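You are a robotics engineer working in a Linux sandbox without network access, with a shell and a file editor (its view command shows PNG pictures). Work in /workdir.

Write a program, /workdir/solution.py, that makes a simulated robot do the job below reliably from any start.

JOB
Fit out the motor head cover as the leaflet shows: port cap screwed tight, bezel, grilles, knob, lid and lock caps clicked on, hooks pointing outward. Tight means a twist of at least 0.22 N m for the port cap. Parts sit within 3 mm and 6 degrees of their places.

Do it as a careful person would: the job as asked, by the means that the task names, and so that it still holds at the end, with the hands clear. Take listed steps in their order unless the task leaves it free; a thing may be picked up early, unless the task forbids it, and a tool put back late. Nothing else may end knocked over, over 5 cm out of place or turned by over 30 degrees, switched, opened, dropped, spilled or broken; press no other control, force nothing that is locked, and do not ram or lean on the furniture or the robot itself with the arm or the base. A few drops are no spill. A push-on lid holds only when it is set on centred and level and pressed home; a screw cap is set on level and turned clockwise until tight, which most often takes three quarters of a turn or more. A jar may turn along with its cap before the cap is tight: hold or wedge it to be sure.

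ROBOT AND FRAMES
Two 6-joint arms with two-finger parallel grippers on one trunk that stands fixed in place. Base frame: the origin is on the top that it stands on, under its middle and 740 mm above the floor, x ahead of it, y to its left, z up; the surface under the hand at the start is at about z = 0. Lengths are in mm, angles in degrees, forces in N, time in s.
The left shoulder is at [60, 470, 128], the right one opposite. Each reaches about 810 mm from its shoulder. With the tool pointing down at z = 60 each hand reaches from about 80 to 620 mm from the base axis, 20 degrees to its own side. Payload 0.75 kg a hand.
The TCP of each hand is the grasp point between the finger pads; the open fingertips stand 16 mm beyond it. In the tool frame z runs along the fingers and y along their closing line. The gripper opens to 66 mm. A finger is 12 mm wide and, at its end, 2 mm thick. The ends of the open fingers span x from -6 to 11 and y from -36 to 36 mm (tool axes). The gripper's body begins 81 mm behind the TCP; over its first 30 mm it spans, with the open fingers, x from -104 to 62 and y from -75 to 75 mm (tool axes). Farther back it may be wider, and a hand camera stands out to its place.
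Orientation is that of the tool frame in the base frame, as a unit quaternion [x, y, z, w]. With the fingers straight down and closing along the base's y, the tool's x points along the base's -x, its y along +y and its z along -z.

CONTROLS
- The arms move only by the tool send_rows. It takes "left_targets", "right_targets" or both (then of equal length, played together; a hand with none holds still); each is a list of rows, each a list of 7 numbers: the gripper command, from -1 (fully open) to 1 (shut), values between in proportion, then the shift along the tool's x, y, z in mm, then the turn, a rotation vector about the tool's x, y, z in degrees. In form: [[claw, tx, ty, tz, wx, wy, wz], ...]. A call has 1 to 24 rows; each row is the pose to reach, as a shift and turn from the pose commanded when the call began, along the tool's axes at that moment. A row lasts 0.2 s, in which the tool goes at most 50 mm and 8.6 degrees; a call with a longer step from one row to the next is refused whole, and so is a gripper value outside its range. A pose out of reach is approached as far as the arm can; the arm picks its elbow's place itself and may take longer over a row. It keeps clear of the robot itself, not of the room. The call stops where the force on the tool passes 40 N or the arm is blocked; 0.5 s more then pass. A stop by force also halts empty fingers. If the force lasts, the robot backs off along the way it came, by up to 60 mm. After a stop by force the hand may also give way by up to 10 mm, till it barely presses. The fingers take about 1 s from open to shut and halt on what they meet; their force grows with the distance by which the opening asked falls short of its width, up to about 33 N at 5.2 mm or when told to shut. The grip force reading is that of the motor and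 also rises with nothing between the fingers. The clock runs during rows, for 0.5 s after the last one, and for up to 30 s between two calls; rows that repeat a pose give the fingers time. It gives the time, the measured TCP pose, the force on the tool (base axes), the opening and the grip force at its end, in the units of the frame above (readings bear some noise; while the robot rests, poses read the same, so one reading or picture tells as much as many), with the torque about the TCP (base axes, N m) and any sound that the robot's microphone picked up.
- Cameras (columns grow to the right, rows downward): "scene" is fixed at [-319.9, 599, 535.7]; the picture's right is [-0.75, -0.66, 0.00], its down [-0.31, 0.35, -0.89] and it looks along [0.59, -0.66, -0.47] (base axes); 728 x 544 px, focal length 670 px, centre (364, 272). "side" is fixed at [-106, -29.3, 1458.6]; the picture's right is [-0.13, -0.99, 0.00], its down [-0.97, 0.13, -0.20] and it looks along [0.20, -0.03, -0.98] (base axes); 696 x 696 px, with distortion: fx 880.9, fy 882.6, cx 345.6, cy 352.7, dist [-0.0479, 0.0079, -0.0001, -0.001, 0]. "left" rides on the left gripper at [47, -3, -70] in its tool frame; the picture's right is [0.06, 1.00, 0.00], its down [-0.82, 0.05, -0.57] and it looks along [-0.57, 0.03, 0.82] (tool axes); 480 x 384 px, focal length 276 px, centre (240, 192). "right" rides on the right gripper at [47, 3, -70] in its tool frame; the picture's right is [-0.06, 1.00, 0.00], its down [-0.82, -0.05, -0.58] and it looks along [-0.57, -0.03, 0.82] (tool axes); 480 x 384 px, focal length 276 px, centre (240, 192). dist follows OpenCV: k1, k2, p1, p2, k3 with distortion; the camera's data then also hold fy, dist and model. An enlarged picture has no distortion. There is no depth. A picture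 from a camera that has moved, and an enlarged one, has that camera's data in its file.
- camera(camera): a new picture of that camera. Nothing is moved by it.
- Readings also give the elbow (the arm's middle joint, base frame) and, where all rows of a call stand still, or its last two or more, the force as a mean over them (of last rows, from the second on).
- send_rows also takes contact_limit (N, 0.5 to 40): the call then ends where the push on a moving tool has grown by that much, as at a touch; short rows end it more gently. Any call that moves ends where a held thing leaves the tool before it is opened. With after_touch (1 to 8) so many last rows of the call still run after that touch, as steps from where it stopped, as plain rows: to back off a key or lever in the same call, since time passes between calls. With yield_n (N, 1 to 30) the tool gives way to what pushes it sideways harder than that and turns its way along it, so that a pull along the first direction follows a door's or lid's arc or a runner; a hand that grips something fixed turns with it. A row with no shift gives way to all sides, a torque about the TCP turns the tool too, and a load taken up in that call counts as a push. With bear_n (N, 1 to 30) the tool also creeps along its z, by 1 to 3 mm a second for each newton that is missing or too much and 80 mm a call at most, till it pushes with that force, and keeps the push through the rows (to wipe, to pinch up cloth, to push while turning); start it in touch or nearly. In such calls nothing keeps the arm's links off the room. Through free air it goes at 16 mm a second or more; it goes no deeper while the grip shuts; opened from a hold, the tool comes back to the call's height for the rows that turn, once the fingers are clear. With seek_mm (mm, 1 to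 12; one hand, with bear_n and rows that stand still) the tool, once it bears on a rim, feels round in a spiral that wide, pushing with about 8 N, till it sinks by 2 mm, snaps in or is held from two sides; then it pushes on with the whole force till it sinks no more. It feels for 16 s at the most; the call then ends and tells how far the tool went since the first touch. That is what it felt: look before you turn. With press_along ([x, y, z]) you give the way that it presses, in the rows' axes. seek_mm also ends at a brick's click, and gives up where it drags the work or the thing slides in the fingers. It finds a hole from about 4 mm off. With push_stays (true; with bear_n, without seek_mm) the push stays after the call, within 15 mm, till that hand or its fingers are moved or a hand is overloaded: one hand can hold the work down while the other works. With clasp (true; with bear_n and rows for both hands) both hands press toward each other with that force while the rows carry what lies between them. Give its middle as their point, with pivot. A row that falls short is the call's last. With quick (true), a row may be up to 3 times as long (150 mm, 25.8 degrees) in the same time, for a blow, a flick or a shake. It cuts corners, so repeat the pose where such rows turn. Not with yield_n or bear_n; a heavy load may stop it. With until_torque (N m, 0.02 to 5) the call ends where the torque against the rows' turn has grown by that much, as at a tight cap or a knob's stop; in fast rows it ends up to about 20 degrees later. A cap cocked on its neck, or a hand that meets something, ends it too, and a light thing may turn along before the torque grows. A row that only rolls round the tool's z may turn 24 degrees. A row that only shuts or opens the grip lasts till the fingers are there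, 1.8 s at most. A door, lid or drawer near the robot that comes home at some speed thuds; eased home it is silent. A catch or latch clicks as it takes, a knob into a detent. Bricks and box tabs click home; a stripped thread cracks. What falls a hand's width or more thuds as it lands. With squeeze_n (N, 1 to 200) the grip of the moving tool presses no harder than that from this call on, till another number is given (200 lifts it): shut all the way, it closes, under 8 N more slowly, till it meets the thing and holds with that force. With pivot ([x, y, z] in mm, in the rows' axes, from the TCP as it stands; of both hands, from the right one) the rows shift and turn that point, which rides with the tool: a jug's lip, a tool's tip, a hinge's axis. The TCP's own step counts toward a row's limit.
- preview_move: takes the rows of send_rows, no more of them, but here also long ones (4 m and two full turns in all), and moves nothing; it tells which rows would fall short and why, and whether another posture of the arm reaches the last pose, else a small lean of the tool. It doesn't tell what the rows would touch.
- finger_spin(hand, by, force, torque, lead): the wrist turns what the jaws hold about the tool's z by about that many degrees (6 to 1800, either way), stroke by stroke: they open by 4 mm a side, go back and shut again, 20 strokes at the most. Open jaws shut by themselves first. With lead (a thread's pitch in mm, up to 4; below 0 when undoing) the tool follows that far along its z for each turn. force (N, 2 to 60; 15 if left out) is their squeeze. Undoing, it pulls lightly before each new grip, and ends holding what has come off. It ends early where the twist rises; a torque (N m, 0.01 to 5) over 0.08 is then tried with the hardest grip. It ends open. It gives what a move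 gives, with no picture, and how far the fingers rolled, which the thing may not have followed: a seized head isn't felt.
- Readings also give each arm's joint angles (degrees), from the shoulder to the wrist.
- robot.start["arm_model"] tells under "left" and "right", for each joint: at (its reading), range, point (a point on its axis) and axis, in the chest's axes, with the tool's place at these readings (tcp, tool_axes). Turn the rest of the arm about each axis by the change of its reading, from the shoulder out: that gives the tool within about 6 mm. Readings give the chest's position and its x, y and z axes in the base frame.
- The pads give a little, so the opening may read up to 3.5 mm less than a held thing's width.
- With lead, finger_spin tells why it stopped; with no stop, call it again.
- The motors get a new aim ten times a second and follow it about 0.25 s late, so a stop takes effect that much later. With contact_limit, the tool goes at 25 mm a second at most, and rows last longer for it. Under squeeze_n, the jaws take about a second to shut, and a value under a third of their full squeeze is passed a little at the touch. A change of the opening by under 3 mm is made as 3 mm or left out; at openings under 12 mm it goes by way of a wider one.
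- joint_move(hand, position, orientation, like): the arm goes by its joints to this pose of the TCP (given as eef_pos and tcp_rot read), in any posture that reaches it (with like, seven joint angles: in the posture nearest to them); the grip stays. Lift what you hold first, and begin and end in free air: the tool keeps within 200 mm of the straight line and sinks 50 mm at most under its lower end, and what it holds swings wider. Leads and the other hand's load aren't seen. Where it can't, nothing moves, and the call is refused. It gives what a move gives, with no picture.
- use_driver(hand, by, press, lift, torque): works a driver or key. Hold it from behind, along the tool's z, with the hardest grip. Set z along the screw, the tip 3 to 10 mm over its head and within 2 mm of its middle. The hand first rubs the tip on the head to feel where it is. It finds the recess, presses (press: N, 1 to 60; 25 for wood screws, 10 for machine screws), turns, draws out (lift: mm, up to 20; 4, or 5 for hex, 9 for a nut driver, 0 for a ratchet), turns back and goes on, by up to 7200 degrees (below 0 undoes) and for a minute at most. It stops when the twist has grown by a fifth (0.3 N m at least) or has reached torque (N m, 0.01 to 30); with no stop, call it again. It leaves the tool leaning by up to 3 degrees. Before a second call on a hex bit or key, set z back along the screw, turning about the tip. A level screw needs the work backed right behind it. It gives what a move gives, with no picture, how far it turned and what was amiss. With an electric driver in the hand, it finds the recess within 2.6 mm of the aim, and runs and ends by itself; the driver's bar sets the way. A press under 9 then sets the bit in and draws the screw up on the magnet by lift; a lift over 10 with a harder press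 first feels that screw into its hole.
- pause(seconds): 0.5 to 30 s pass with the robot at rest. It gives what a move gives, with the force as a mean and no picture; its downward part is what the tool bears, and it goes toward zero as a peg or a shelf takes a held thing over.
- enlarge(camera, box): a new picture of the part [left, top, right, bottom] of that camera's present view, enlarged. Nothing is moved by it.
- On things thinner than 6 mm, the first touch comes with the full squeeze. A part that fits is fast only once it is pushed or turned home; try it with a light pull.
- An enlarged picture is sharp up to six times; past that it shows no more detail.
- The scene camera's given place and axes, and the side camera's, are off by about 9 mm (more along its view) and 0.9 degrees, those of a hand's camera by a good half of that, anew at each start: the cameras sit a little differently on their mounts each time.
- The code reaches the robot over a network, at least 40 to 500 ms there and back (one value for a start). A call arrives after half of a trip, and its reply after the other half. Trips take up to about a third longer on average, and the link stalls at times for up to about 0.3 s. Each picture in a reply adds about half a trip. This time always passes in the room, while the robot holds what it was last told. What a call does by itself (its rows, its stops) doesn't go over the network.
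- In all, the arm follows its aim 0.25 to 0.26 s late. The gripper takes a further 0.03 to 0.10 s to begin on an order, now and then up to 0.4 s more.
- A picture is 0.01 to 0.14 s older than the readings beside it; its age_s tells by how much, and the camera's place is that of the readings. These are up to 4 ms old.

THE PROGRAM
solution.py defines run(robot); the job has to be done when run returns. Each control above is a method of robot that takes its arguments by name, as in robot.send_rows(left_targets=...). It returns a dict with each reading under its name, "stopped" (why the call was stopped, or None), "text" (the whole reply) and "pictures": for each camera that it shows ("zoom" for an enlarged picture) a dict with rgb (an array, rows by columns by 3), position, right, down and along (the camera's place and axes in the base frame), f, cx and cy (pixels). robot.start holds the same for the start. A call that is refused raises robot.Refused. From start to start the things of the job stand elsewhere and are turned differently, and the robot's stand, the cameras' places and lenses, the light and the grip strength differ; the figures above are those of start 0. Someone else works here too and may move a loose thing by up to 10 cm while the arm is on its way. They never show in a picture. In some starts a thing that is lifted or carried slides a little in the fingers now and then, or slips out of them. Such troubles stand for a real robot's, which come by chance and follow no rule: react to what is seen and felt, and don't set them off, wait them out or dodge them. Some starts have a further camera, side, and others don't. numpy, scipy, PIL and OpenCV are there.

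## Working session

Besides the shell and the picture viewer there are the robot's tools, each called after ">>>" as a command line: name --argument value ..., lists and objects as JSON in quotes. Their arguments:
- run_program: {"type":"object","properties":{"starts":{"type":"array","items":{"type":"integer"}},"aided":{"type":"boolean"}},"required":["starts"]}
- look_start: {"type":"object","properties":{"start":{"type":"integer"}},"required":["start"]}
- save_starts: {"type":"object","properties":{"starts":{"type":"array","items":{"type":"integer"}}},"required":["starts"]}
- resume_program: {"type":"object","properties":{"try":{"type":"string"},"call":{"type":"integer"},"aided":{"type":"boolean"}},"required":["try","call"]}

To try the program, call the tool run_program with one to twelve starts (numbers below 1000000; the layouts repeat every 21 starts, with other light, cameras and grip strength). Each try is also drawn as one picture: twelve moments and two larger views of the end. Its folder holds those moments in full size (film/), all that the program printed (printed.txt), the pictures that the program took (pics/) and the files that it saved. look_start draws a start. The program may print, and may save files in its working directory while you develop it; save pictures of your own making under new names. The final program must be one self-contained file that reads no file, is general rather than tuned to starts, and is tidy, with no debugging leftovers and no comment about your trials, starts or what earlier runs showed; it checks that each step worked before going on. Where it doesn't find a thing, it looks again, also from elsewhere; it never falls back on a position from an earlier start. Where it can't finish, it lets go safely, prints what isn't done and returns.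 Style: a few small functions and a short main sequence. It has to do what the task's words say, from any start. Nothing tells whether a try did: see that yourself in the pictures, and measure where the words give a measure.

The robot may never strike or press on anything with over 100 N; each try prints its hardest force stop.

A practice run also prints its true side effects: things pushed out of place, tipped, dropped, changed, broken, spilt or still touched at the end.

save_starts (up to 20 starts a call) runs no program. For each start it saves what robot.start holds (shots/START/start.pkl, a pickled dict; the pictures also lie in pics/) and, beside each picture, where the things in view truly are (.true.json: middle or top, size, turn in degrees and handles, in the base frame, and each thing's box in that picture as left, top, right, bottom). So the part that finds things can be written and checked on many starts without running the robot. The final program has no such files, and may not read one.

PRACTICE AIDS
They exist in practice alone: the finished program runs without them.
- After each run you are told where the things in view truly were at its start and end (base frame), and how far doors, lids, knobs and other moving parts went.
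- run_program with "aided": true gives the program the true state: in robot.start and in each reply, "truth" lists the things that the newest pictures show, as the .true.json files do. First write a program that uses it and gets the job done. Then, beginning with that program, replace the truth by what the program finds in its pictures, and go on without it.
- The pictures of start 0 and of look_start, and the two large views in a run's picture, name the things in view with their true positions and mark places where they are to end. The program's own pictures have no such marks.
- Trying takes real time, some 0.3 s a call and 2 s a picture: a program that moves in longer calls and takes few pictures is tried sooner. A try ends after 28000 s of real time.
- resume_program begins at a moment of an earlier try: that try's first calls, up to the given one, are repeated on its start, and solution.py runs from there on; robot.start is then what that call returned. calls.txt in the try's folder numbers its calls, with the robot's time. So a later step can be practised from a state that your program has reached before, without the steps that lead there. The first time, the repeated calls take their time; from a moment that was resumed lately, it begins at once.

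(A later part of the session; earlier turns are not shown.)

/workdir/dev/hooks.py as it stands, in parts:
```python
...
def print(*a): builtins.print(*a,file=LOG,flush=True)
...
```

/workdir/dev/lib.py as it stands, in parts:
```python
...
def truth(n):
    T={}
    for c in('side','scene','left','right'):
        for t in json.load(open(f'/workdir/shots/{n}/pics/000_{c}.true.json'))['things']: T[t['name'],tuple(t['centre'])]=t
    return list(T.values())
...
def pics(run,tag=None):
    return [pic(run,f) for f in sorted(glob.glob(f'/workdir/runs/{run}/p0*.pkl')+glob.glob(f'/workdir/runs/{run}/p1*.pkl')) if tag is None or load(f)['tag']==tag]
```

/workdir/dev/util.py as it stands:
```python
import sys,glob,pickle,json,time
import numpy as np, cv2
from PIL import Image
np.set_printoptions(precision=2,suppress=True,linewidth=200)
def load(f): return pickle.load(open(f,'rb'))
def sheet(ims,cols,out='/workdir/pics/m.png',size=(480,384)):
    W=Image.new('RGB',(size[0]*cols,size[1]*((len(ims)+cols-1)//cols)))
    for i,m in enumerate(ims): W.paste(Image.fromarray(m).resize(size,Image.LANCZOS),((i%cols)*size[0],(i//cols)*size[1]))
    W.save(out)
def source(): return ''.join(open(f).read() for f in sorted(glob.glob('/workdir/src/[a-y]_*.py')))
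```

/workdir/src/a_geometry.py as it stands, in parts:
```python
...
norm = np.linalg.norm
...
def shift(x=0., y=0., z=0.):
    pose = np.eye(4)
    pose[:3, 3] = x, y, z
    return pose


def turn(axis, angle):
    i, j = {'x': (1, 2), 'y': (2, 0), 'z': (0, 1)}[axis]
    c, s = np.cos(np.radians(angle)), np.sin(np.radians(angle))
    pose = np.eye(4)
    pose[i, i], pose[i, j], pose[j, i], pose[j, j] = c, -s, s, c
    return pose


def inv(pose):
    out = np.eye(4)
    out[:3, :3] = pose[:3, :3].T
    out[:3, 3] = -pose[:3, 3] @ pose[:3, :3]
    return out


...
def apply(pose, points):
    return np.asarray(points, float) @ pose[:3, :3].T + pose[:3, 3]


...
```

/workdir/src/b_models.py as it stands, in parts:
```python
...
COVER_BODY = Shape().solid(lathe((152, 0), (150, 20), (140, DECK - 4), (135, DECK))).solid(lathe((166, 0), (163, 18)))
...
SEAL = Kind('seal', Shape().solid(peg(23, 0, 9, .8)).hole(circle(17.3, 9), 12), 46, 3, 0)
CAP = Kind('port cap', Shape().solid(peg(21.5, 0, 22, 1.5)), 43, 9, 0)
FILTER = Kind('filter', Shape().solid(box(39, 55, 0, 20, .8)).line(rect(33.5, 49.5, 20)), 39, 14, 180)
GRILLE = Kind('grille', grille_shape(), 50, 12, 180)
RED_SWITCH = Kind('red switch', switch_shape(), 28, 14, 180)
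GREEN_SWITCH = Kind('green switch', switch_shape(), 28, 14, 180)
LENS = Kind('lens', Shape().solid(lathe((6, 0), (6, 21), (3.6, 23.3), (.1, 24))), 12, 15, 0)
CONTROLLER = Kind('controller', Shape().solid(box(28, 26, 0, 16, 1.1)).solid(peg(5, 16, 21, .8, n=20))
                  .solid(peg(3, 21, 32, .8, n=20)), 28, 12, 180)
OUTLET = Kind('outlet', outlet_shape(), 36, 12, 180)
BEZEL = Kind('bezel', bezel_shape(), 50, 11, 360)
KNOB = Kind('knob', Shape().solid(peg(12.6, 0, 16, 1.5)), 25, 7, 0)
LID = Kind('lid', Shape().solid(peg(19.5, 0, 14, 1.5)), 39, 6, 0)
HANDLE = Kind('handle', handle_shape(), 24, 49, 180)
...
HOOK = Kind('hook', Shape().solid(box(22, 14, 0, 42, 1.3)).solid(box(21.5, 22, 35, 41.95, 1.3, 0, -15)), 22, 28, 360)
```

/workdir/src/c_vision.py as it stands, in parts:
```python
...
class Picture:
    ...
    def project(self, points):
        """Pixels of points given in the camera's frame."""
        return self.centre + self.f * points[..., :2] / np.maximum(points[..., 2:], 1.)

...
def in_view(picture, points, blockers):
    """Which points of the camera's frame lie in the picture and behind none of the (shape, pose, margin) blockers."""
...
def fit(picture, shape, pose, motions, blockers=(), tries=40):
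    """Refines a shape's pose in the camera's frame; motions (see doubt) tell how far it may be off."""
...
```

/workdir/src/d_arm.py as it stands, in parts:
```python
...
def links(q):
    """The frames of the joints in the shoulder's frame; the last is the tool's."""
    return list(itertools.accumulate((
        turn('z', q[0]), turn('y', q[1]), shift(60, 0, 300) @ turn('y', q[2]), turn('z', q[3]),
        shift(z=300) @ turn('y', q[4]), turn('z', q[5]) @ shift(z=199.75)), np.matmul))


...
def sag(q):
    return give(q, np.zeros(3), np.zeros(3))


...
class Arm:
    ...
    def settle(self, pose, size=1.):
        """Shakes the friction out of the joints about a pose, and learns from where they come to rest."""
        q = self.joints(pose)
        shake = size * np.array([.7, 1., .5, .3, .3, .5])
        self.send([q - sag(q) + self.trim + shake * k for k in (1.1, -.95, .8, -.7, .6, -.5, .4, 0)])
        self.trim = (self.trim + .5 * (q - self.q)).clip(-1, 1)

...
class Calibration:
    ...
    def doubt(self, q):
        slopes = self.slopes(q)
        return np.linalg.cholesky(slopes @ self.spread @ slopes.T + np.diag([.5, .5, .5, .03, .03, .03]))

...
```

>>> run_program --starts '[0,3,6,7,10,12,13,14,16,18]'

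```text
start 0: the program ran to its end; ended at 210 s after 126 calls; force stops 0; side effects: none; picture: runs/011_start0/film.png
truly, at the start (base frame, mm): red rocker switch middle [98.0, 34.0, 14.0], turned -77.0 degrees; green rocker switch middle [203.0, 176.0, 14.0], turned -89.0 degrees; pilot lens middle [257.0, 166.0, 12.0], turned -80.0 degrees; speed controller middle [164.0, 278.0, 16.0], turned -77.0 degrees; tool outlet middle [92.0, 270.0, 15.0], turned -79.0 degrees; port seal middle [204.0, -535.0, 5.0], turned -110.0 degrees; cover handle middle [424.0, 185.0, 30.0], turned -103.0 degrees; exhaust filter middle [150.0, -328.0, 10.0], turned -99.0 degrees; cord hook middle [432.0, -372.0, 21.0], turned 81.0 degrees; exhaust filter middle [49.0, -317.0, 10.0], turned -54.0 degrees; cord hook middle [426.0, -440.0, 21.0], turned -72.0 degrees; switch bezel middle [326.0, 213.0, 11.0], turned -92.0 degrees; speed knob middle [250.0, 208.0, 8.0], turned -115.0 degrees; outlet lid middle [143.0, 205.0, 7.0], turned -102.0 degrees; port cap middle [433.0, -503.0, 11.0], turned -72.0 degrees; exhaust grille middle [267.0, -345.0, 12.0], turned -72.0 degrees
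truly, at the end (base frame, mm): red rocker switch middle [98.0, 34.0, 14.0], turned -77.0 degrees; green rocker switch middle [203.0, 176.0, 14.0], turned -89.0 degrees; pilot lens middle [257.0, 166.0, 12.0], turned -80.0 degrees; speed controller middle [164.0, 278.0, 16.0], turned -77.0 degrees; tool outlet middle [92.0, 270.0, 15.0], turned -79.0 degrees; port seal middle [204.0, -535.0, 5.0], turned -110.0 degrees; cover handle middle [424.0, 185.0, 30.0], turned -103.0 degrees; exhaust filter middle [150.0, -328.0, 10.0], turned -99.0 degrees; cord hook middle [432.0, -372.0, 21.0], turned 81.0 degrees; exhaust filter middle [49.0, -317.0, 10.0], turned -54.0 degrees; cord hook middle [426.0, -440.0, 21.0], turned -72.0 degrees; switch bezel middle [326.0, 213.0, 11.0], turned -92.0 degrees; speed knob middle [250.0, 208.0, 8.0], turned -115.0 degrees; outlet lid middle [143.0, 205.0, 7.0], turned -102.0 degrees; port cap middle [433.0, -503.0, 11.0], turned -72.0 degrees; exhaust grille middle [267.0, -345.0, 12.0], turned -72.0 degrees

start 3: the program ran to its end; ended at 225 s after 126 calls; force stops 0; side effects: none; picture: runs/011_start3/film.png
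truly, at the start (base frame, mm): red rocker switch middle [224.0, 254.0, 14.0], turned -68.0 degrees; green rocker switch middle [334.0, 241.0, 14.0], turned -83.0 degrees; pilot lens middle [278.0, 264.0, 12.0], turned -69.0 degrees; speed controller middle [135.0, 265.0, 16.0], turned -119.0 degrees; tool outlet middle [362.0, 484.0, 15.0], turned -127.0 degrees; port seal middle [173.0, -348.0, 5.0], turned -57.0 degrees; cover handle middle [467.0, 392.0, 30.0], turned -104.0 degrees; exhaust filter middle [163.0, -190.0, 10.0], turned -100.0 degrees; cord hook middle [460.0, -214.0, 21.0], turned 104.0 degrees; exhaust filter middle [232.0, -220.0, 10.0], turned -107.0 degrees; cord hook middle [568.0, -246.0, 21.0], turned -98.0 degrees; switch bezel middle [371.0, 360.0, 11.0], turned -92.0 degrees; speed knob middle [246.0, 338.0, 8.0], turned -85.0 degrees; outlet lid middle [190.0, 342.0, 7.0], turned -73.0 degrees; port cap middle [328.0, -359.0, 11.0], turned -93.0 degrees; exhaust grille middle [309.0, -188.0, 12.0], turned -94.0 degrees
truly, at the end (base frame, mm): red rocker switch middle [224.0, 254.0, 14.0], turned -68.0 degrees; green rocker switch middle [334.0, 241.0, 14.0], turned -83.0 degrees; pilot lens middle [278.0, 264.0, 12.0], turned -69.0 degrees; speed controller middle [135.0, 265.0, 16.0], turned -119.0 degrees; tool outlet middle [362.0, 484.0, 15.0], turned -127.0 degrees; port seal middle [173.0, -348.0, 5.0], turned -57.0 degrees; cover handle middle [467.0, 392.0, 30.0], turned -104.0 degrees; exhaust filter middle [163.0, -190.0, 10.0], turned -100.0 degrees; cord hook middle [460.0, -214.0, 21.0], turned 104.0 degrees; exhaust filter middle [232.0, -220.0, 10.0], turned -107.0 degrees; cord hook middle [568.0, -246.0, 21.0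], turned -98.0 degrees; switch bezel middle [371.0, 360.0, 11.0], turned -92.0 degrees; speed knob middle [246.0, 338.0, 8.0], turned -85.0 degrees; outlet lid middle [190.0, 342.0, 7.0], turned -73.0 degrees; port cap middle [328.0, -359.0, 11.0], turned -93.0 degrees; exhaust grille middle [309.0, -188.0, 12.0], turned -94.0 degrees

start 6: the program ran to its end; ended at 208 s after 127 calls; force stops 0; side effects: none; picture: runs/011_start6/film.png
truly, at the start (base frame, mm): red rocker switch middle [100.0, 76.0, 14.0], turned -86.0 degrees; green rocker switch middle [185.0, 223.0, 14.0], turned -116.0 degrees; pilot lens middle [315.0, 205.0, 12.0], turned -86.0 degrees; speed controller middle [214.0, 275.0, 16.0], turned -97.0 degrees; tool outlet middle [123.0, 227.0, 15.0], turned -113.0 degrees; port seal middle [228.0, -468.0, 5.0], turned -85.0 degrees; cover handle middle [488.0, 252.0, 30.0], turned -77.0 degrees; exhaust filter middle [194.0, -255.0, 10.0], turned -89.0 degrees; cord hook middle [475.0, -277.0, 21.0], turned 83.0 degrees; exhaust filter middle [173.0, -344.0, 10.0], turned -117.0 degrees; cord hook middle [514.0, -377.0, 21.0], turned -64.0 degrees; switch bezel middle [374.0, 263.0, 11.0], turned -83.0 degrees; speed knob middle [282.0, 247.0, 8.0], turned -98.0 degrees; outlet lid middle [185.0, 160.0, 7.0], turned -51.0 degrees; port cap middle [383.0, -438.0, 11.0], turned -63.0 degrees; exhaust grille middle [324.0, -294.0, 12.0], turned -95.0 degrees
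truly, at the end (base frame, mm): red rocker switch middle [100.0, 76.0, 14.0], turned -86.0 degrees; green rocker switch middle [185.0, 223.0, 14.0], turned -116.0 degrees; pilot lens middle [315.0, 205.0, 12.0], turned -86.0 degrees; speed controller middle [214.0, 275.0, 16.0], turned -97.0 degrees; tool outlet middle [123.0, 227.0, 15.0], turned -113.0 degrees; port seal middle [228.0, -468.0, 5.0], turned -85.0 degrees; cover handle middle [488.0, 252.0, 30.0], turned -77.0 degrees; exhaust filter middle [194.0, -255.0, 10.0], turned -89.0 degrees; cord hook middle [475.0, -277.0, 21.0], turned 83.0 degrees; exhaust filter middle [173.0, -344.0, 10.0], turned -117.0 degrees; cord hook middle [514.0, -377.0, 21.0], turned -64.0 degrees; switch bezel middle [374.0, 263.0, 11.0], turned -83.0 degrees; speed knob middle [282.0, 247.0, 8.0], turned -98.0 degrees; outlet lid middle [185.0, 160.0, 7.0], turned -51.0 degrees; port cap middle [383.0, -438.0, 11.0], turned -63.0 degrees; exhaust grille middle [324.0, -294.0, 12.0], turned -95.0 degrees

start 7: the program ran to its end; ended at 200 s after 127 calls; force stops 0; side effects: none; picture: runs/011_start7/film.png
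truly, at the start (base frame, mm): red rocker switch middle [122.0, 126.0, 14.0], turned -87.0 degrees; green rocker switch middle [247.0, 276.0, 14.0], turned -89.0 degrees; pilot lens middle [394.0, 126.0, 12.0], turned -94.0 degrees; speed controller middle [163.0, 228.0, 16.0], turned -61.0 degrees; tool outlet middle [118.0, 308.0, 15.0], turned -112.0 degrees; port seal middle [263.0, -464.0, 5.0], turned -60.0 degrees; cover handle middle [479.0, 239.0, 30.0], turned -92.0 degrees; exhaust filter middle [98.0, -173.0, 10.0], turned -68.0 degrees; cord hook middle [447.0, -302.0, 21.0], turned 93.0 degrees; exhaust filter middle [183.0, -342.0, 10.0], turned -100.0 degrees; cord hook middle [389.0, -435.0, 21.0], turned -58.0 degrees; switch bezel middle [398.0, 285.0, 11.0], turned -78.0 degrees; speed knob middle [283.0, 215.0, 8.0], turned -84.0 degrees; outlet lid middle [221.0, 178.0, 7.0], turned -108.0 degrees; port cap middle [497.0, -440.0, 11.0], turned -97.0 degrees; exhaust grille middle [327.0, -268.0, 12.0], turned -76.0 degrees
truly, at the end (base frame, mm): red rocker switch middle [122.0, 126.0, 14.0], turned -87.0 degrees; green rocker switch middle [247.0, 276.0, 14.0], turned -89.0 degrees; pilot lens middle [394.0, 126.0, 12.0], turned -94.0 degrees; speed controller middle [163.0, 228.0, 16.0], turned -61.0 degrees; tool outlet middle [118.0, 308.0, 15.0], turned -112.0 degrees; port seal middle [263.0, -464.0, 5.0], turned -60.0 degrees; cover handle middle [479.0, 239.0, 30.0], turned -92.0 degrees; exhaust filter middle [98.0, -173.0, 10.0], turned -68.0 degrees; cord hook middle [447.0, -302.0, 21.0], turned 93.0 degrees; exhaust filter middle [183.0, -342.0, 10.0], turned -100.0 degrees; cord hook middle [389.0, -435.0, 21.0], turned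 -58.0 degrees; switch bezel middle [398.0, 285.0, 11.0], turned -78.0 degrees; speed knob middle [283.0, 215.0, 8.0], turned -84.0 degrees; outlet lid middle [221.0, 178.0, 7.0], turned -108.0 degrees; port cap middle [497.0, -440.0, 11.0], turned -97.0 degrees; exhaust grille middle [327.0, -268.0, 12.0], turned -76.0 degrees

start 10: the program ran to its end; ended at 228 s after 127 calls; force stops 0; side effects: none; picture: runs/011_start10/film.png
truly, at the start (base frame, mm): red rocker switch middle [172.0, 131.0, 14.0], turned -70.0 degrees; green rocker switch middle [249.0, 180.0, 14.0], turned -101.0 degrees; pilot lens middle [257.0, 126.0, 12.0], turned -79.0 degrees; speed controller middle [237.0, 271.0, 16.0], turned -109.0 degrees; tool outlet middle [128.0, 228.0, 15.0], turned -116.0 degrees; port seal middle [118.0, -331.0, 5.0], turned -90.0 degrees; cover handle middle [484.0, 289.0, 30.0], turned -70.0 degrees; exhaust filter middle [198.0, -246.0, 10.0], turned -87.0 degrees; cord hook middle [456.0, -243.0, 21.0], turned 126.0 degrees; exhaust filter middle [274.0, -340.0, 10.0], turned -106.0 degrees; cord hook middle [527.0, -394.0, 21.0], turned -91.0 degrees; switch bezel middle [385.0, 231.0, 11.0], turned -102.0 degrees; speed knob middle [301.0, 256.0, 8.0], turned -56.0 degrees; outlet lid middle [263.0, 335.0, 7.0], turned -102.0 degrees; port cap middle [410.0, -493.0, 11.0], turned -65.0 degrees; exhaust grille middle [322.0, -254.0, 12.0], turned -77.0 degrees
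truly, at the end (base frame, mm): red rocker switch middle [172.0, 131.0, 14.0], turned -70.0 degrees; green rocker switch middle [249.0, 180.0, 14.0], turned -101.0 degrees; pilot lens middle [257.0, 126.0, 12.0], turned -79.0 degrees; speed controller middle [237.0, 271.0, 16.0], turned -109.0 degrees; tool outlet middle [128.0, 228.0, 15.0], turned -116.0 degrees; port seal middle [118.0, -331.0, 5.0], turned -90.0 degrees; cover handle middle [484.0, 289.0, 30.0], turned -70.0 degrees; exhaust filter middle [198.0, -246.0, 10.0], turned -87.0 degrees; cord hook middle [456.0, -243.0, 21.0], turned 126.0 degrees; exhaust filter middle [274.0, -340.0, 10.0], turned -106.0 degrees; cord hook middle [527.0, -394.0, 21.0], turned -91.0 degrees; switch bezel middle [385.0, 231.0, 11.0], turned -102.0 degrees; speed knob middle [301.0, 256.0, 8.0], turned -56.0 degrees; outlet lid middle [263.0, 335.0, 7.0], turned -102.0 degrees; port cap middle [410.0, -493.0, 11.0], turned -65.0 degrees; exhaust grille middle [322.0, -254.0, 12.0], turned -77.0 degrees

start 12: the program ran to its end; ended at 213 s after 127 calls; force stops 0; side effects: none; picture: runs/011_start12/film.png
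truly, at the start (base frame, mm): red rocker switch middle [110.0, 193.0, 14.0], turned -113.0 degrees; green rocker switch middle [159.0, 235.0, 14.0], turned -65.0 degrees; pilot lens middle [234.0, 216.0, 12.0], turned -55.0 degrees; speed controller middle [160.0, 325.0, 16.0], turned -94.0 degrees; tool outlet middle [70.0, 272.0, 15.0], turned -77.0 degrees; port seal middle [273.0, -452.0, 5.0], turned -111.0 degrees; cover handle middle [440.0, 284.0, 30.0], turned -95.0 degrees; exhaust filter middle [59.0, -138.0, 10.0], turned -100.0 degrees; cord hook middle [389.0, -267.0, 21.0], turned 68.0 degrees; exhaust filter middle [57.0, -237.0, 10.0], turned -59.0 degrees; cord hook middle [535.0, -232.0, 21.0], turned -121.0 degrees; switch bezel middle [355.0, 289.0, 11.0], turned -73.0 degrees; speed knob middle [168.0, 183.0, 8.0], turned -68.0 degrees; outlet lid middle [217.0, 390.0, 7.0], turned -113.0 degrees; port cap middle [360.0, -390.0, 11.0], turned -104.0 degrees; exhaust grille middle [274.0, -223.0, 12.0], turned -93.0 degrees
truly, at the end (base frame, mm): red rocker switch middle [110.0, 193.0, 14.0], turned -113.0 degrees; green rocker switch middle [159.0, 235.0, 14.0], turned -65.0 degrees; pilot lens middle [234.0, 216.0, 12.0], turned -55.0 degrees; speed controller middle [160.0, 325.0, 16.0], turned -94.0 degrees; tool outlet middle [70.0, 272.0, 15.0], turned -77.0 degrees; port seal middle [273.0, -452.0, 5.0], turned -111.0 degrees; cover handle middle [440.0, 284.0, 30.0], turned -95.0 degrees; exhaust filter middle [59.0, -138.0, 10.0], turned -100.0 degrees; cord hook middle [389.0, -267.0, 21.0], turned 68.0 degrees; exhaust filter middle [57.0, -237.0, 10.0], turned -59.0 degrees; cord hook middle [535.0, -232.0, 21.0], turned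 -121.0 degrees; switch bezel middle [355.0, 289.0, 11.0], turned -73.0 degrees; speed knob middle [168.0, 183.0, 8.0], turned -68.0 degrees; outlet lid middle [217.0, 390.0, 7.0], turned -113.0 degrees; port cap middle [360.0, -390.0, 11.0], turned -104.0 degrees; exhaust grille middle [274.0, -223.0, 12.0], turned -93.0 degrees

start 13: the program ran to its end; ended at 223 s after 126 calls; force stops 0; side effects: none; picture: runs/011_start13/film.png
truly, at the start (base frame, mm): red rocker switch middle [301.0, 126.0, 14.0], turned -75.0 degrees; green rocker switch middle [107.0, 135.0, 14.0], turned -115.0 degrees; pilot lens middle [341.0, 126.0, 12.0], turned -117.0 degrees; speed controller middle [175.0, 300.0, 16.0], turned -77.0 degrees; tool outlet middle [111.0, 275.0, 15.0], turned -120.0 degrees; port seal middle [205.0, -428.0, 5.0], turned -65.0 degrees; cover handle middle [442.0, 230.0, 30.0], turned -88.0 degrees; exhaust filter middle [232.0, -244.0, 10.0], turned -92.0 degrees; cord hook middle [462.0, -270.0, 21.0], turned 63.0 degrees; exhaust filter middle [134.0, -283.0, 10.0], turned -100.0 degrees; cord hook middle [528.0, -325.0, 21.0], turned -107.0 degrees; switch bezel middle [361.0, 257.0, 11.0], turned -90.0 degrees; speed knob middle [385.0, 135.0, 8.0], turned -124.0 degrees; outlet lid middle [215.0, 191.0, 7.0], turned -50.0 degrees; port cap middle [388.0, -402.0, 11.0], turned -72.0 degrees; exhaust grille middle [315.0, -293.0, 12.0], turned -77.0 degrees
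truly, at the end (base frame, mm): red rocker switch middle [301.0, 126.0, 14.0], turned -75.0 degrees; green rocker switch middle [107.0, 135.0, 14.0], turned -115.0 degrees; pilot lens middle [341.0, 126.0, 12.0], turned -117.0 degrees; speed controller middle [175.0, 300.0, 16.0], turned -77.0 degrees; tool outlet middle [111.0, 275.0, 15.0], turned -120.0 degrees; port seal middle [205.0, -428.0, 5.0], turned -65.0 degrees; cover handle middle [442.0, 230.0, 30.0], turned -88.0 degrees; exhaust filter middle [232.0, -244.0, 10.0], turned -92.0 degrees; cord hook middle [462.0, -270.0, 21.0], turned 63.0 degrees; exhaust filter middle [134.0, -283.0, 10.0], turned -100.0 degrees; cord hook middle [528.0, -325.0, 21.0], turned -107.0 degrees; switch bezel middle [361.0, 257.0, 11.0], turned -90.0 degrees; speed knob middle [385.0, 135.0, 8.0], turned -124.0 degrees; outlet lid middle [215.0, 191.0, 7.0], turned -50.0 degrees; port cap middle [388.0, -402.0, 11.0], turned -72.0 degrees; exhaust grille middle [315.0, -293.0, 12.0], turned -77.0 degrees

start 14: the program ran to its end; ended at 202 s after 128 calls; force stops 0; side effects: none; picture: runs/011_start14/film.png
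truly, at the start (base frame, mm): red rocker switch middle [91.0, 42.0, 14.0], turned -80.0 degrees; green rocker switch middle [143.0, 194.0, 14.0], turned -99.0 degrees; pilot lens middle [179.0, 113.0, 12.0], turned -98.0 degrees; speed controller middle [123.0, 113.0, 16.0], turned -112.0 degrees; tool outlet middle [191.0, 312.0, 15.0], turned -63.0 degrees; port seal middle [258.0, -554.0, 5.0], turned -105.0 degrees; cover handle middle [428.0, 202.0, 30.0], turned -90.0 degrees; exhaust filter middle [136.0, -317.0, 10.0], turned -65.0 degrees; cord hook middle [408.0, -324.0, 21.0], turned 97.0 degrees; exhaust filter middle [190.0, -421.0, 10.0], turned -88.0 degrees; cord hook middle [386.0, -439.0, 21.0], turned -62.0 degrees; switch bezel middle [336.0, 184.0, 11.0], turned -91.0 degrees; speed knob middle [195.0, 178.0, 8.0], turned -65.0 degrees; outlet lid middle [267.0, 230.0, 7.0], turned -83.0 degrees; port cap middle [373.0, -529.0, 11.0], turned -109.0 degrees; exhaust grille middle [261.0, -352.0, 12.0], turned -87.0 degrees
truly, at the end (base frame, mm): red rocker switch middle [91.0, 42.0, 14.0], turned -80.0 degrees; green rocker switch middle [143.0, 194.0, 14.0], turned -99.0 degrees; pilot lens middle [179.0, 113.0, 12.0], turned -98.0 degrees; speed controller middle [123.0, 113.0, 16.0], turned -112.0 degrees; tool outlet middle [191.0, 312.0, 15.0], turned -63.0 degrees; port seal middle [258.0, -554.0, 5.0], turned -105.0 degrees; cover handle middle [428.0, 202.0, 30.0], turned -90.0 degrees; exhaust filter middle [136.0, -317.0, 10.0], turned -65.0 degrees; cord hook middle [408.0, -324.0, 21.0], turned 97.0 degrees; exhaust filter middle [190.0, -421.0, 10.0], turned -88.0 degrees; cord hook middle [386.0, -439.0, 21.0], turned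 -62.0 degrees; switch bezel middle [336.0, 184.0, 11.0], turned -91.0 degrees; speed knob middle [195.0, 178.0, 8.0], turned -65.0 degrees; outlet lid middle [267.0, 230.0, 7.0], turned -83.0 degrees; port cap middle [373.0, -529.0, 11.0], turned -109.0 degrees; exhaust grille middle [261.0, -352.0, 12.0], turned -87.0 degrees

start 16: the program ran to its end; ended at 201 s after 127 calls; force stops 0; side effects: none; picture: runs/011_start16/film.png
truly, at the start (base frame, mm): red rocker switch middle [239.0, 179.0, 14.0], turned -84.0 degrees; green rocker switch middle [226.0, 229.0, 14.0], turned -104.0 degrees; pilot lens middle [252.0, 127.0, 12.0], turned -79.0 degrees; speed controller middle [136.0, 276.0, 16.0], turned -100.0 degrees; tool outlet middle [160.0, 212.0, 15.0], turned -74.0 degrees; port seal middle [115.0, -346.0, 5.0], turned -76.0 degrees; cover handle middle [446.0, 250.0, 30.0], turned -98.0 degrees; exhaust filter middle [160.0, -261.0, 10.0], turned -104.0 degrees; cord hook middle [447.0, -240.0, 21.0], turned 90.0 degrees; exhaust filter middle [237.0, -304.0, 10.0], turned -121.0 degrees; cord hook middle [437.0, -370.0, 21.0], turned -79.0 degrees; switch bezel middle [371.0, 237.0, 11.0], turned -87.0 degrees; speed knob middle [295.0, 232.0, 8.0], turned -76.0 degrees; outlet lid middle [282.0, 296.0, 7.0], turned -90.0 degrees; port cap middle [388.0, -444.0, 11.0], turned -93.0 degrees; exhaust grille middle [325.0, -285.0, 12.0], turned -88.0 degrees
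truly, at the end (base frame, mm): red rocker switch middle [239.0, 179.0, 14.0], turned -84.0 degrees; green rocker switch middle [226.0, 229.0, 14.0], turned -104.0 degrees; pilot lens middle [252.0, 127.0, 12.0], turned -79.0 degrees; speed controller middle [136.0, 276.0, 16.0], turned -100.0 degrees; tool outlet middle [160.0, 212.0, 15.0], turned -74.0 degrees; port seal middle [115.0, -346.0, 5.0], turned -76.0 degrees; cover handle middle [446.0, 250.0, 30.0], turned -98.0 degrees; exhaust filter middle [160.0, -261.0, 10.0], turned -104.0 degrees; cord hook middle [447.0, -240.0, 21.0], turned 90.0 degrees; exhaust filter middle [237.0, -304.0, 10.0], turned -121.0 degrees; cord hook middle [437.0, -370.0, 21.0], turned -79.0 degrees; switch bezel middle [371.0, 237.0, 11.0], turned -87.0 degrees; speed knob middle [295.0, 232.0, 8.0], turned -76.0 degrees; outlet lid middle [282.0, 296.0, 7.0], turned -90.0 degrees; port cap middle [388.0, -444.0, 11.0], turned -93.0 degrees; exhaust grille middle [325.0, -285.0, 12.0], turned -88.0 degrees

start 18: the program ran to its end; ended at 262 s after 126 calls; force stops 0; side effects: none; picture: runs/011_start18/film.png
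truly, at the start (base frame, mm): red rocker switch middle [207.0, 225.0, 14.0], turned -89.0 degrees; green rocker switch middle [111.0, 278.0, 14.0], turned -79.0 degrees; pilot lens middle [315.0, 261.0, 12.0], turned -53.0 degrees; speed controller middle [117.0, 333.0, 16.0], turned -83.0 degrees; tool outlet middle [317.0, 493.0, 15.0], turned -102.0 degrees; port seal middle [136.0, -357.0, 5.0], turned -71.0 degrees; cover handle middle [459.0, 312.0, 30.0], turned -75.0 degrees; exhaust filter middle [156.0, -172.0, 10.0], turned -101.0 degrees; cord hook middle [450.0, -196.0, 21.0], turned 119.0 degrees; exhaust filter middle [201.0, -264.0, 10.0], turned -109.0 degrees; cord hook middle [517.0, -250.0, 21.0], turned -77.0 degrees; switch bezel middle [376.0, 310.0, 11.0], turned -85.0 degrees; speed knob middle [208.0, 325.0, 8.0], turned -92.0 degrees; outlet lid middle [241.0, 377.0, 7.0], turned -81.0 degrees; port cap middle [326.0, -334.0, 11.0], turned -90.0 degrees; exhaust grille middle [304.0, -153.0, 12.0], turned -78.0 degrees
truly, at the end (base frame, mm): red rocker switch middle [207.0, 225.0, 14.0], turned -89.0 degrees; green rocker switch middle [111.0, 278.0, 14.0], turned -79.0 degrees; pilot lens middle [315.0, 261.0, 12.0], turned -53.0 degrees; speed controller middle [117.0, 333.0, 16.0], turned -83.0 degrees; tool outlet middle [317.0, 493.0, 15.0], turned -102.0 degrees; port seal middle [136.0, -357.0, 5.0], turned -71.0 degrees; cover handle middle [459.0, 312.0, 30.0], turned -75.0 degrees; exhaust filter middle [156.0, -172.0, 10.0], turned -101.0 degrees; cord hook middle [450.0, -196.0, 21.0], turned 119.0 degrees; exhaust filter middle [201.0, -264.0, 10.0], turned -109.0 degrees; cord hook middle [517.0, -250.0, 21.0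], turned -77.0 degrees; switch bezel middle [376.0, 310.0, 11.0], turned -85.0 degrees; speed knob middle [208.0, 325.0, 8.0], turned -92.0 degrees; outlet lid middle [241.0, 377.0, 7.0], turned -81.0 degrees; port cap middle [326.0, -334.0, 11.0], turned -90.0 degrees; exhaust grille middle [304.0, -153.0, 12.0], turned -78.0 degrees
```

```bash
cd /workdir/dev
grep -hv cover ../runs/011*/log.txt | cut -c1-170; python3 -c "
from lib import *
J=sum([load(f) for f in glob.glob('../runs/011*/jid.pkl')],[])
for k in range(4):
    E=np.array([q-a-sag(q) for t,h,a,q in J if t==k]); X=np.array([(turn('z',-q[0])@(links(q)[-1]-links(a+sag(q))[-1]))[:3,3] for t,h,a,q in J if t==k]); print(k,E.mean(0),E.std(0),X.mean(0),X.std(0))
"
```

```text
left [-235.1   567.72  126.7     0.28    0.31   -0.47] [ 0.   -0.48 -0.06  1.69 -1.17  1.74] [-0.9  -0.91 -0.75 -0.32  0.04  0.2 ] 41.496824741363525
right [-222.53 -373.85  126.82    0.07    0.7    -1.06] [ 0.   -0.61 -0.17  2.92  2.73  0.02] [ 0.31 -1.56  1.05 -0.36 -0.85 -0.18] 107.06769156455994
143.920649766922
left [-284.78  517.6   126.8     0.19    0.28   -0.28] [ 0.   -0.36 -0.13  1.39 -0.94 -1.93] [-0.36 -0.25 -0.67 -0.26  0.01  0.05] 43.162330627441406
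right [-273.08 -423.42  127.68    0.18   -0.02   -0.86] [ 0.    0.2  -0.01  2.74  2.22 -2.03] [-0.39  0.9  -0.52 -0.22 -0.32  0.01] 110.5989625453949
150.0469446182251
left [-223.53  467.65  127.5     0.42    0.29   -0.38] [ 0.   -0.54  0.13  1.61  1.92 -2.62] [-0.26 -0.6  -0.85 -0.18 -0.28 -0.03] 40.58731269836426
right [-225.82 -472.42  126.34    0.22   -0.24   -0.97] [ 0.    0.58 -0.67  2.75  2.32  1.82] [-0.05 -0.3  -0.25 -0.2  -0.18  0.02] 104.78528594970703
143.47722053527832
left [-277.39  520.72  128.76   -0.2    -0.38    0.01] [ 0.    0.41  0.4   0.12  0.23 -2.48] [ 0.76  0.56 -1.59 -0.34 -0.86 -0.44] 41.970778465270996
right [-284.55 -417.53  126.65   -0.15    0.36    1.59] [ 0.    0.17 -0.63 -4.53 -0.54 -4.15] [-0.07 -0.35 -0.83 -0.16 -0.13 -0.06] 108.63073348999023
146.25255799293518
left [-236.64  569.94  125.87   -0.08    0.04   -0.38] [ 0.    0.23 -0.61  1.03 -1.28  0.62] [-0.63 -0.33 -0.96 -0.02  0.19  0.18] 36.950318813323975
right [-221.99 -368.73  126.65   -0.      0.16    0.51] [ 0.   -0.31  0.29 -1.47  1.96 -0.71] [ 0.58 -0.37 -2.58 -0.45 -0.4  -0.23] 101.39608097076416
136.63765811920166
left [-277.89  519.39  127.73    0.08    0.27   -0.28] [ 0.   -0.28  0.    0.91  0.59  0.98] [ 0.02  1.08 -0.3  -0.05 -0.6  -0.09] 37.57089018821716
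right [-281.25 -421.5   126.23    0.38    0.19   -0.37] [ 0.   -0.   -0.22  1.31 -0.28 -0.41] [ 0.42 -0.6  -0.72 -0.22  0.15 -0.03] 101.73698234558105
136.70100355148315
left [-283.62  423.47  127.2    -0.28   -0.1     0.75] [ 0.    0.08  0.01 -2.62 -1.04 -0.5 ] [ 0.31 -0.64 -0.42 -0.2  -0.58 -0.21] 49.712568044662476
right [-272.81 -519.92  128.47    0.12   -0.07   -0.56] [ 0.   -0.08  0.54  1.02  1.56 -5.02] [-0.12  0.12 -2.56 -0.07  0.46  0.01] 124.62798190116882
167.36912512779236
left [-279.85  419.84  127.11   -0.09   -0.22   -0.4 ] [ 0.    0.29 -0.03  1.15  0.3   0.37] [ 0.25 -0.19 -2.71 -0.1  -0.67 -0.11] 42.07620286941528
right [-276.96 -523.09  127.44    0.21    0.07   -0.69] [0.   0.01 0.02 2.25 1.18 0.82] [-0.21  0.67 -2.78 -0.36 -0.31 -0.  ] 112.19691205024719
147.8935911655426
left [-278.18  520.19  127.3     0.03    0.01    0.42] [ 0.    0.04 -0.16 -1.06  1.06  1.56] [-0.17  0.18 -1.07 -0.42  0.08  0.11] 38.23903560638428
right [-278.01 -419.01  127.16    0.04    0.28    0.38] [ 0.   -0.25  0.14 -1.33  0.41  0.54] [-0.42  0.22 -1.4  -0.28  0.13  0.11] 103.47924041748047
140.4460165500641
left [-282.59  520.93  128.11   -0.08    0.02    0.2 ] [ 0.   -0.14  0.23 -0.54 -1.08  0.18] [ 0.36 -0.61 -0.97 -0.05 -0.56 -0.27] 36.80465650558472
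right [-285.3  -421.29  126.75    0.26    0.05   -0.62] [ 0.    0.08 -0.17  1.83 -1.24 -1.07] [ 0.96  0.16 -1.45 -0.07 -0.86 -0.41] 97.83834171295166
131.22128319740295
0 [ 0.04 -0.03  0.02  0.02  0.1  -0.  ] [0.11 0.24 0.28 0.12 0.22 0.14] [-0.41  0.42  0.13] [0.79 1.01 2.18]
1 [0.07 0.08 0.   0.01 0.08 0.08] [0.07 0.16 0.27 0.15 0.24 0.15] [-0.32  0.69 -0.77] [0.9  0.6  1.88]
2 [-0.   -0.02  0.06 -0.06 -0.17  0.  ] [0.09 0.21 0.29 0.14 0.3  0.13] [ 0.4  -0.23 -0.05] [0.8  0.86 2.07]
3 [ 0.02  0.06  0.   -0.04 -0.05 -0.01] [0.09 0.19 0.29 0.13 0.21 0.16] [ 0.16  0.04 -0.48] [0.87 0.81 1.9 ]
```

```bash
cd /workdir; sed -i 's/np.array(\[.7, 1., .5, .3, .3, .5\])/np.array([.6, 1.3, .6, .3, .3, .5])/' src/d_arm.py; cd dev; cat >> lib.py <<'E'
NAMES={'red rocker switch':RED_SWITCH,'green rocker switch':GREEN_SWITCH,'pilot lens':LENS,'speed controller':CONTROLLER,'tool outlet':OUTLET,'port seal':SEAL,'cover handle':HANDLE,'exhaust filter':FILTER,'cord hook':HOOK,'switch bezel':BEZEL,'speed knob':KNOB,'outlet lid':LID,'port cap':CAP,'exhaust grille':GRILLE}
STARTS11=(0,3,6,7,10,12,13,14,16,18)
def baseframe(l,r):
    d=l[:2,3]-r[:2,3]; return shift(*(l[:2,3]+r[:2,3])/2)@turn('z',np.degrees(np.arctan2(d[1],d[0]))-90)@shift(-60)
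def truthpose(t):
    T=shift(*t['centre'][:2],0)@turn('z',t['yaw']+90); return T@shift(0,9.5,0) if 'hook' in t['name'] else T
E
cat > t4.py <<'E'
from lib import *
import collections
ST=collections.defaultdict(list); ims=[]; TB=[]
for s in STARTS11:
    R=f'011_start{s}'; M=load(f'../runs/{R}/models.pkl'); B=baseframe(M['left']['base'],M['right']['base']); err=[]
    for p in pics(R,'survey'):
        lum=p.rgb.mean(2); sel=(lum>np.percentile(lum,65))&(lum<np.percentile(lum,95)); tb=np.median(p.rgb[sel],0); TB.append(tb)
        hsv=cv2.cvtColor((p.rgb/tb).astype('f4'),cv2.COLOR_RGB2HSV)
        for t in truth(s):
            k=NAMES[t['name']]; T=inv(p.pose)@B@truthpose(t)
            if not in_view(p,apply(T,k.shape.corners),[p.fingers,(COVER_BODY,inv(p.pose),0)]).all() or norm(T[:3,3])>420: continue
            f=fit(p,k.shape,T,doubt([4,4,.5,.2,.2,2]),[p.fingers]); m=np.zeros(lum.shape,'u1')
            cv2.fillConvexPoly(m,cv2.convexHull(p.project(apply(f.pose,k.shape.corners)).round().astype('i4')),1)
            x=hsv[m>0]; c=x[x[:,1]>.3]; h=(c[:,0]+60)%360-60 if len(c)>3 else np.array([np.nan])
            ST[k.name].append([f.score,np.median(h),len(c)/len(x),np.percentile(x[:,1],85),np.median(x[:,2])]); err.append(norm((inv(T)@f.pose)[:2,3]))
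    print(s,np.percentile(err,[50,95]),end=' ')
print(); TB=np.array(TB); print(np.percentile(TB.mean(1),[0,10,50,90,100]),np.percentile(TB/TB.mean(1)[:,None],[0,100],axis=0))
for k,v in ST.items(): print('%-13s'%k,len(v),*np.nanpercentile(v,[2,50,98],axis=0).T)
E
python3 t4.py 2>&1 | grep -v Warn
```

```text
  return fnb._ureduce(a,
0 [3.4  8.49] 3 [1.76 3.73] 6 [2.42 3.72] 7 [3.91 4.87] 10 [1.89 7.96] 12 [6.41 7.27] 13 [1.68 4.15] 14 [ 5.31 10.98] 16 [2.61 4.39] 18 [4.67 7.89] 
[159.03 175.56 196.65 236.27 253.34] [[0.97 0.99 0.9 ]
 [1.07 1.04 1.02]]
green switch  33 [0.27 0.38 0.45] [136.01 138.13 139.95] [0.31 0.41 0.51] [0.52 0.65 0.72] [0.83 0.89 1.01]
lens          35 [0.36 0.5  0.57] [28.35 33.35 43.91] [0.69 0.92 0.99] [0.65 0.82 0.88] [0.84 1.04 1.27]
bezel         12 [0.51 0.64 0.74] [14.22 15.09 17.52] [0.89 0.94 0.96] [0.63 0.74 0.8 ] [0.98 1.11 1.25]
knob          32 [0.45 0.57 0.66] [nan nan nan] [0. 0. 0.] [0.02 0.05 0.1 ] [0.22 0.28 0.49]
lid           29 [0.44 0.55 0.66] [209.44 216.25 218.71] [0.94 0.97 0.98] [0.61 0.71 0.78] [1.03 1.21 1.33]
red switch    29 [0.3  0.4  0.48] [0.18 1.43 1.99] [0.33 0.44 0.56] [0.56 0.72 0.8 ] [0.67 1.09 1.21]
controller    24 [0.47 0.54 0.6 ] [214.24 217.77 219.54] [0.86 0.91 0.94] [0.68 0.74 0.77] [0.94 1.04 1.13]
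outlet        20 [0.27 0.36 0.44] [nan nan nan] [0. 0. 0.] [0.02 0.06 0.1 ] [1.07 1.19 1.31]
hook          35 [0.34 0.4  0.51] [43.64 51.17 62.11] [0.78 0.93 0.99] [0.66 0.8  0.86] [0.95 1.2  1.45]
filter        43 [0.38 0.45 0.56] [134.47 136.37 138.96] [0.17 0.26 0.36] [0.32 0.41 0.59] [1.04 1.32 1.48]
seal          26 [0.53 0.64 0.72] [6.03 6.9  9.37] [0.51 0.52 0.57] [0.65 0.7  0.73] [0.7  0.81 0.9 ]
port cap      24 [0.39 0.46 0.55] [nan nan nan] [0. 0. 0.] [0.02 0.07 0.13] [1.1  1.31 1.44]
grille        14 [0.46 0.52 0.61] [nan nan nan] [0. 0. 0.] [0.04 0.05 0.07] [0.64 0.77 0.93]
handle        9 [0.4  0.46 0.57] [12.8  14.   16.15] [0.59 0.68 0.86] [0.78 0.81 0.88] [0.83 1.07 1.26]
```

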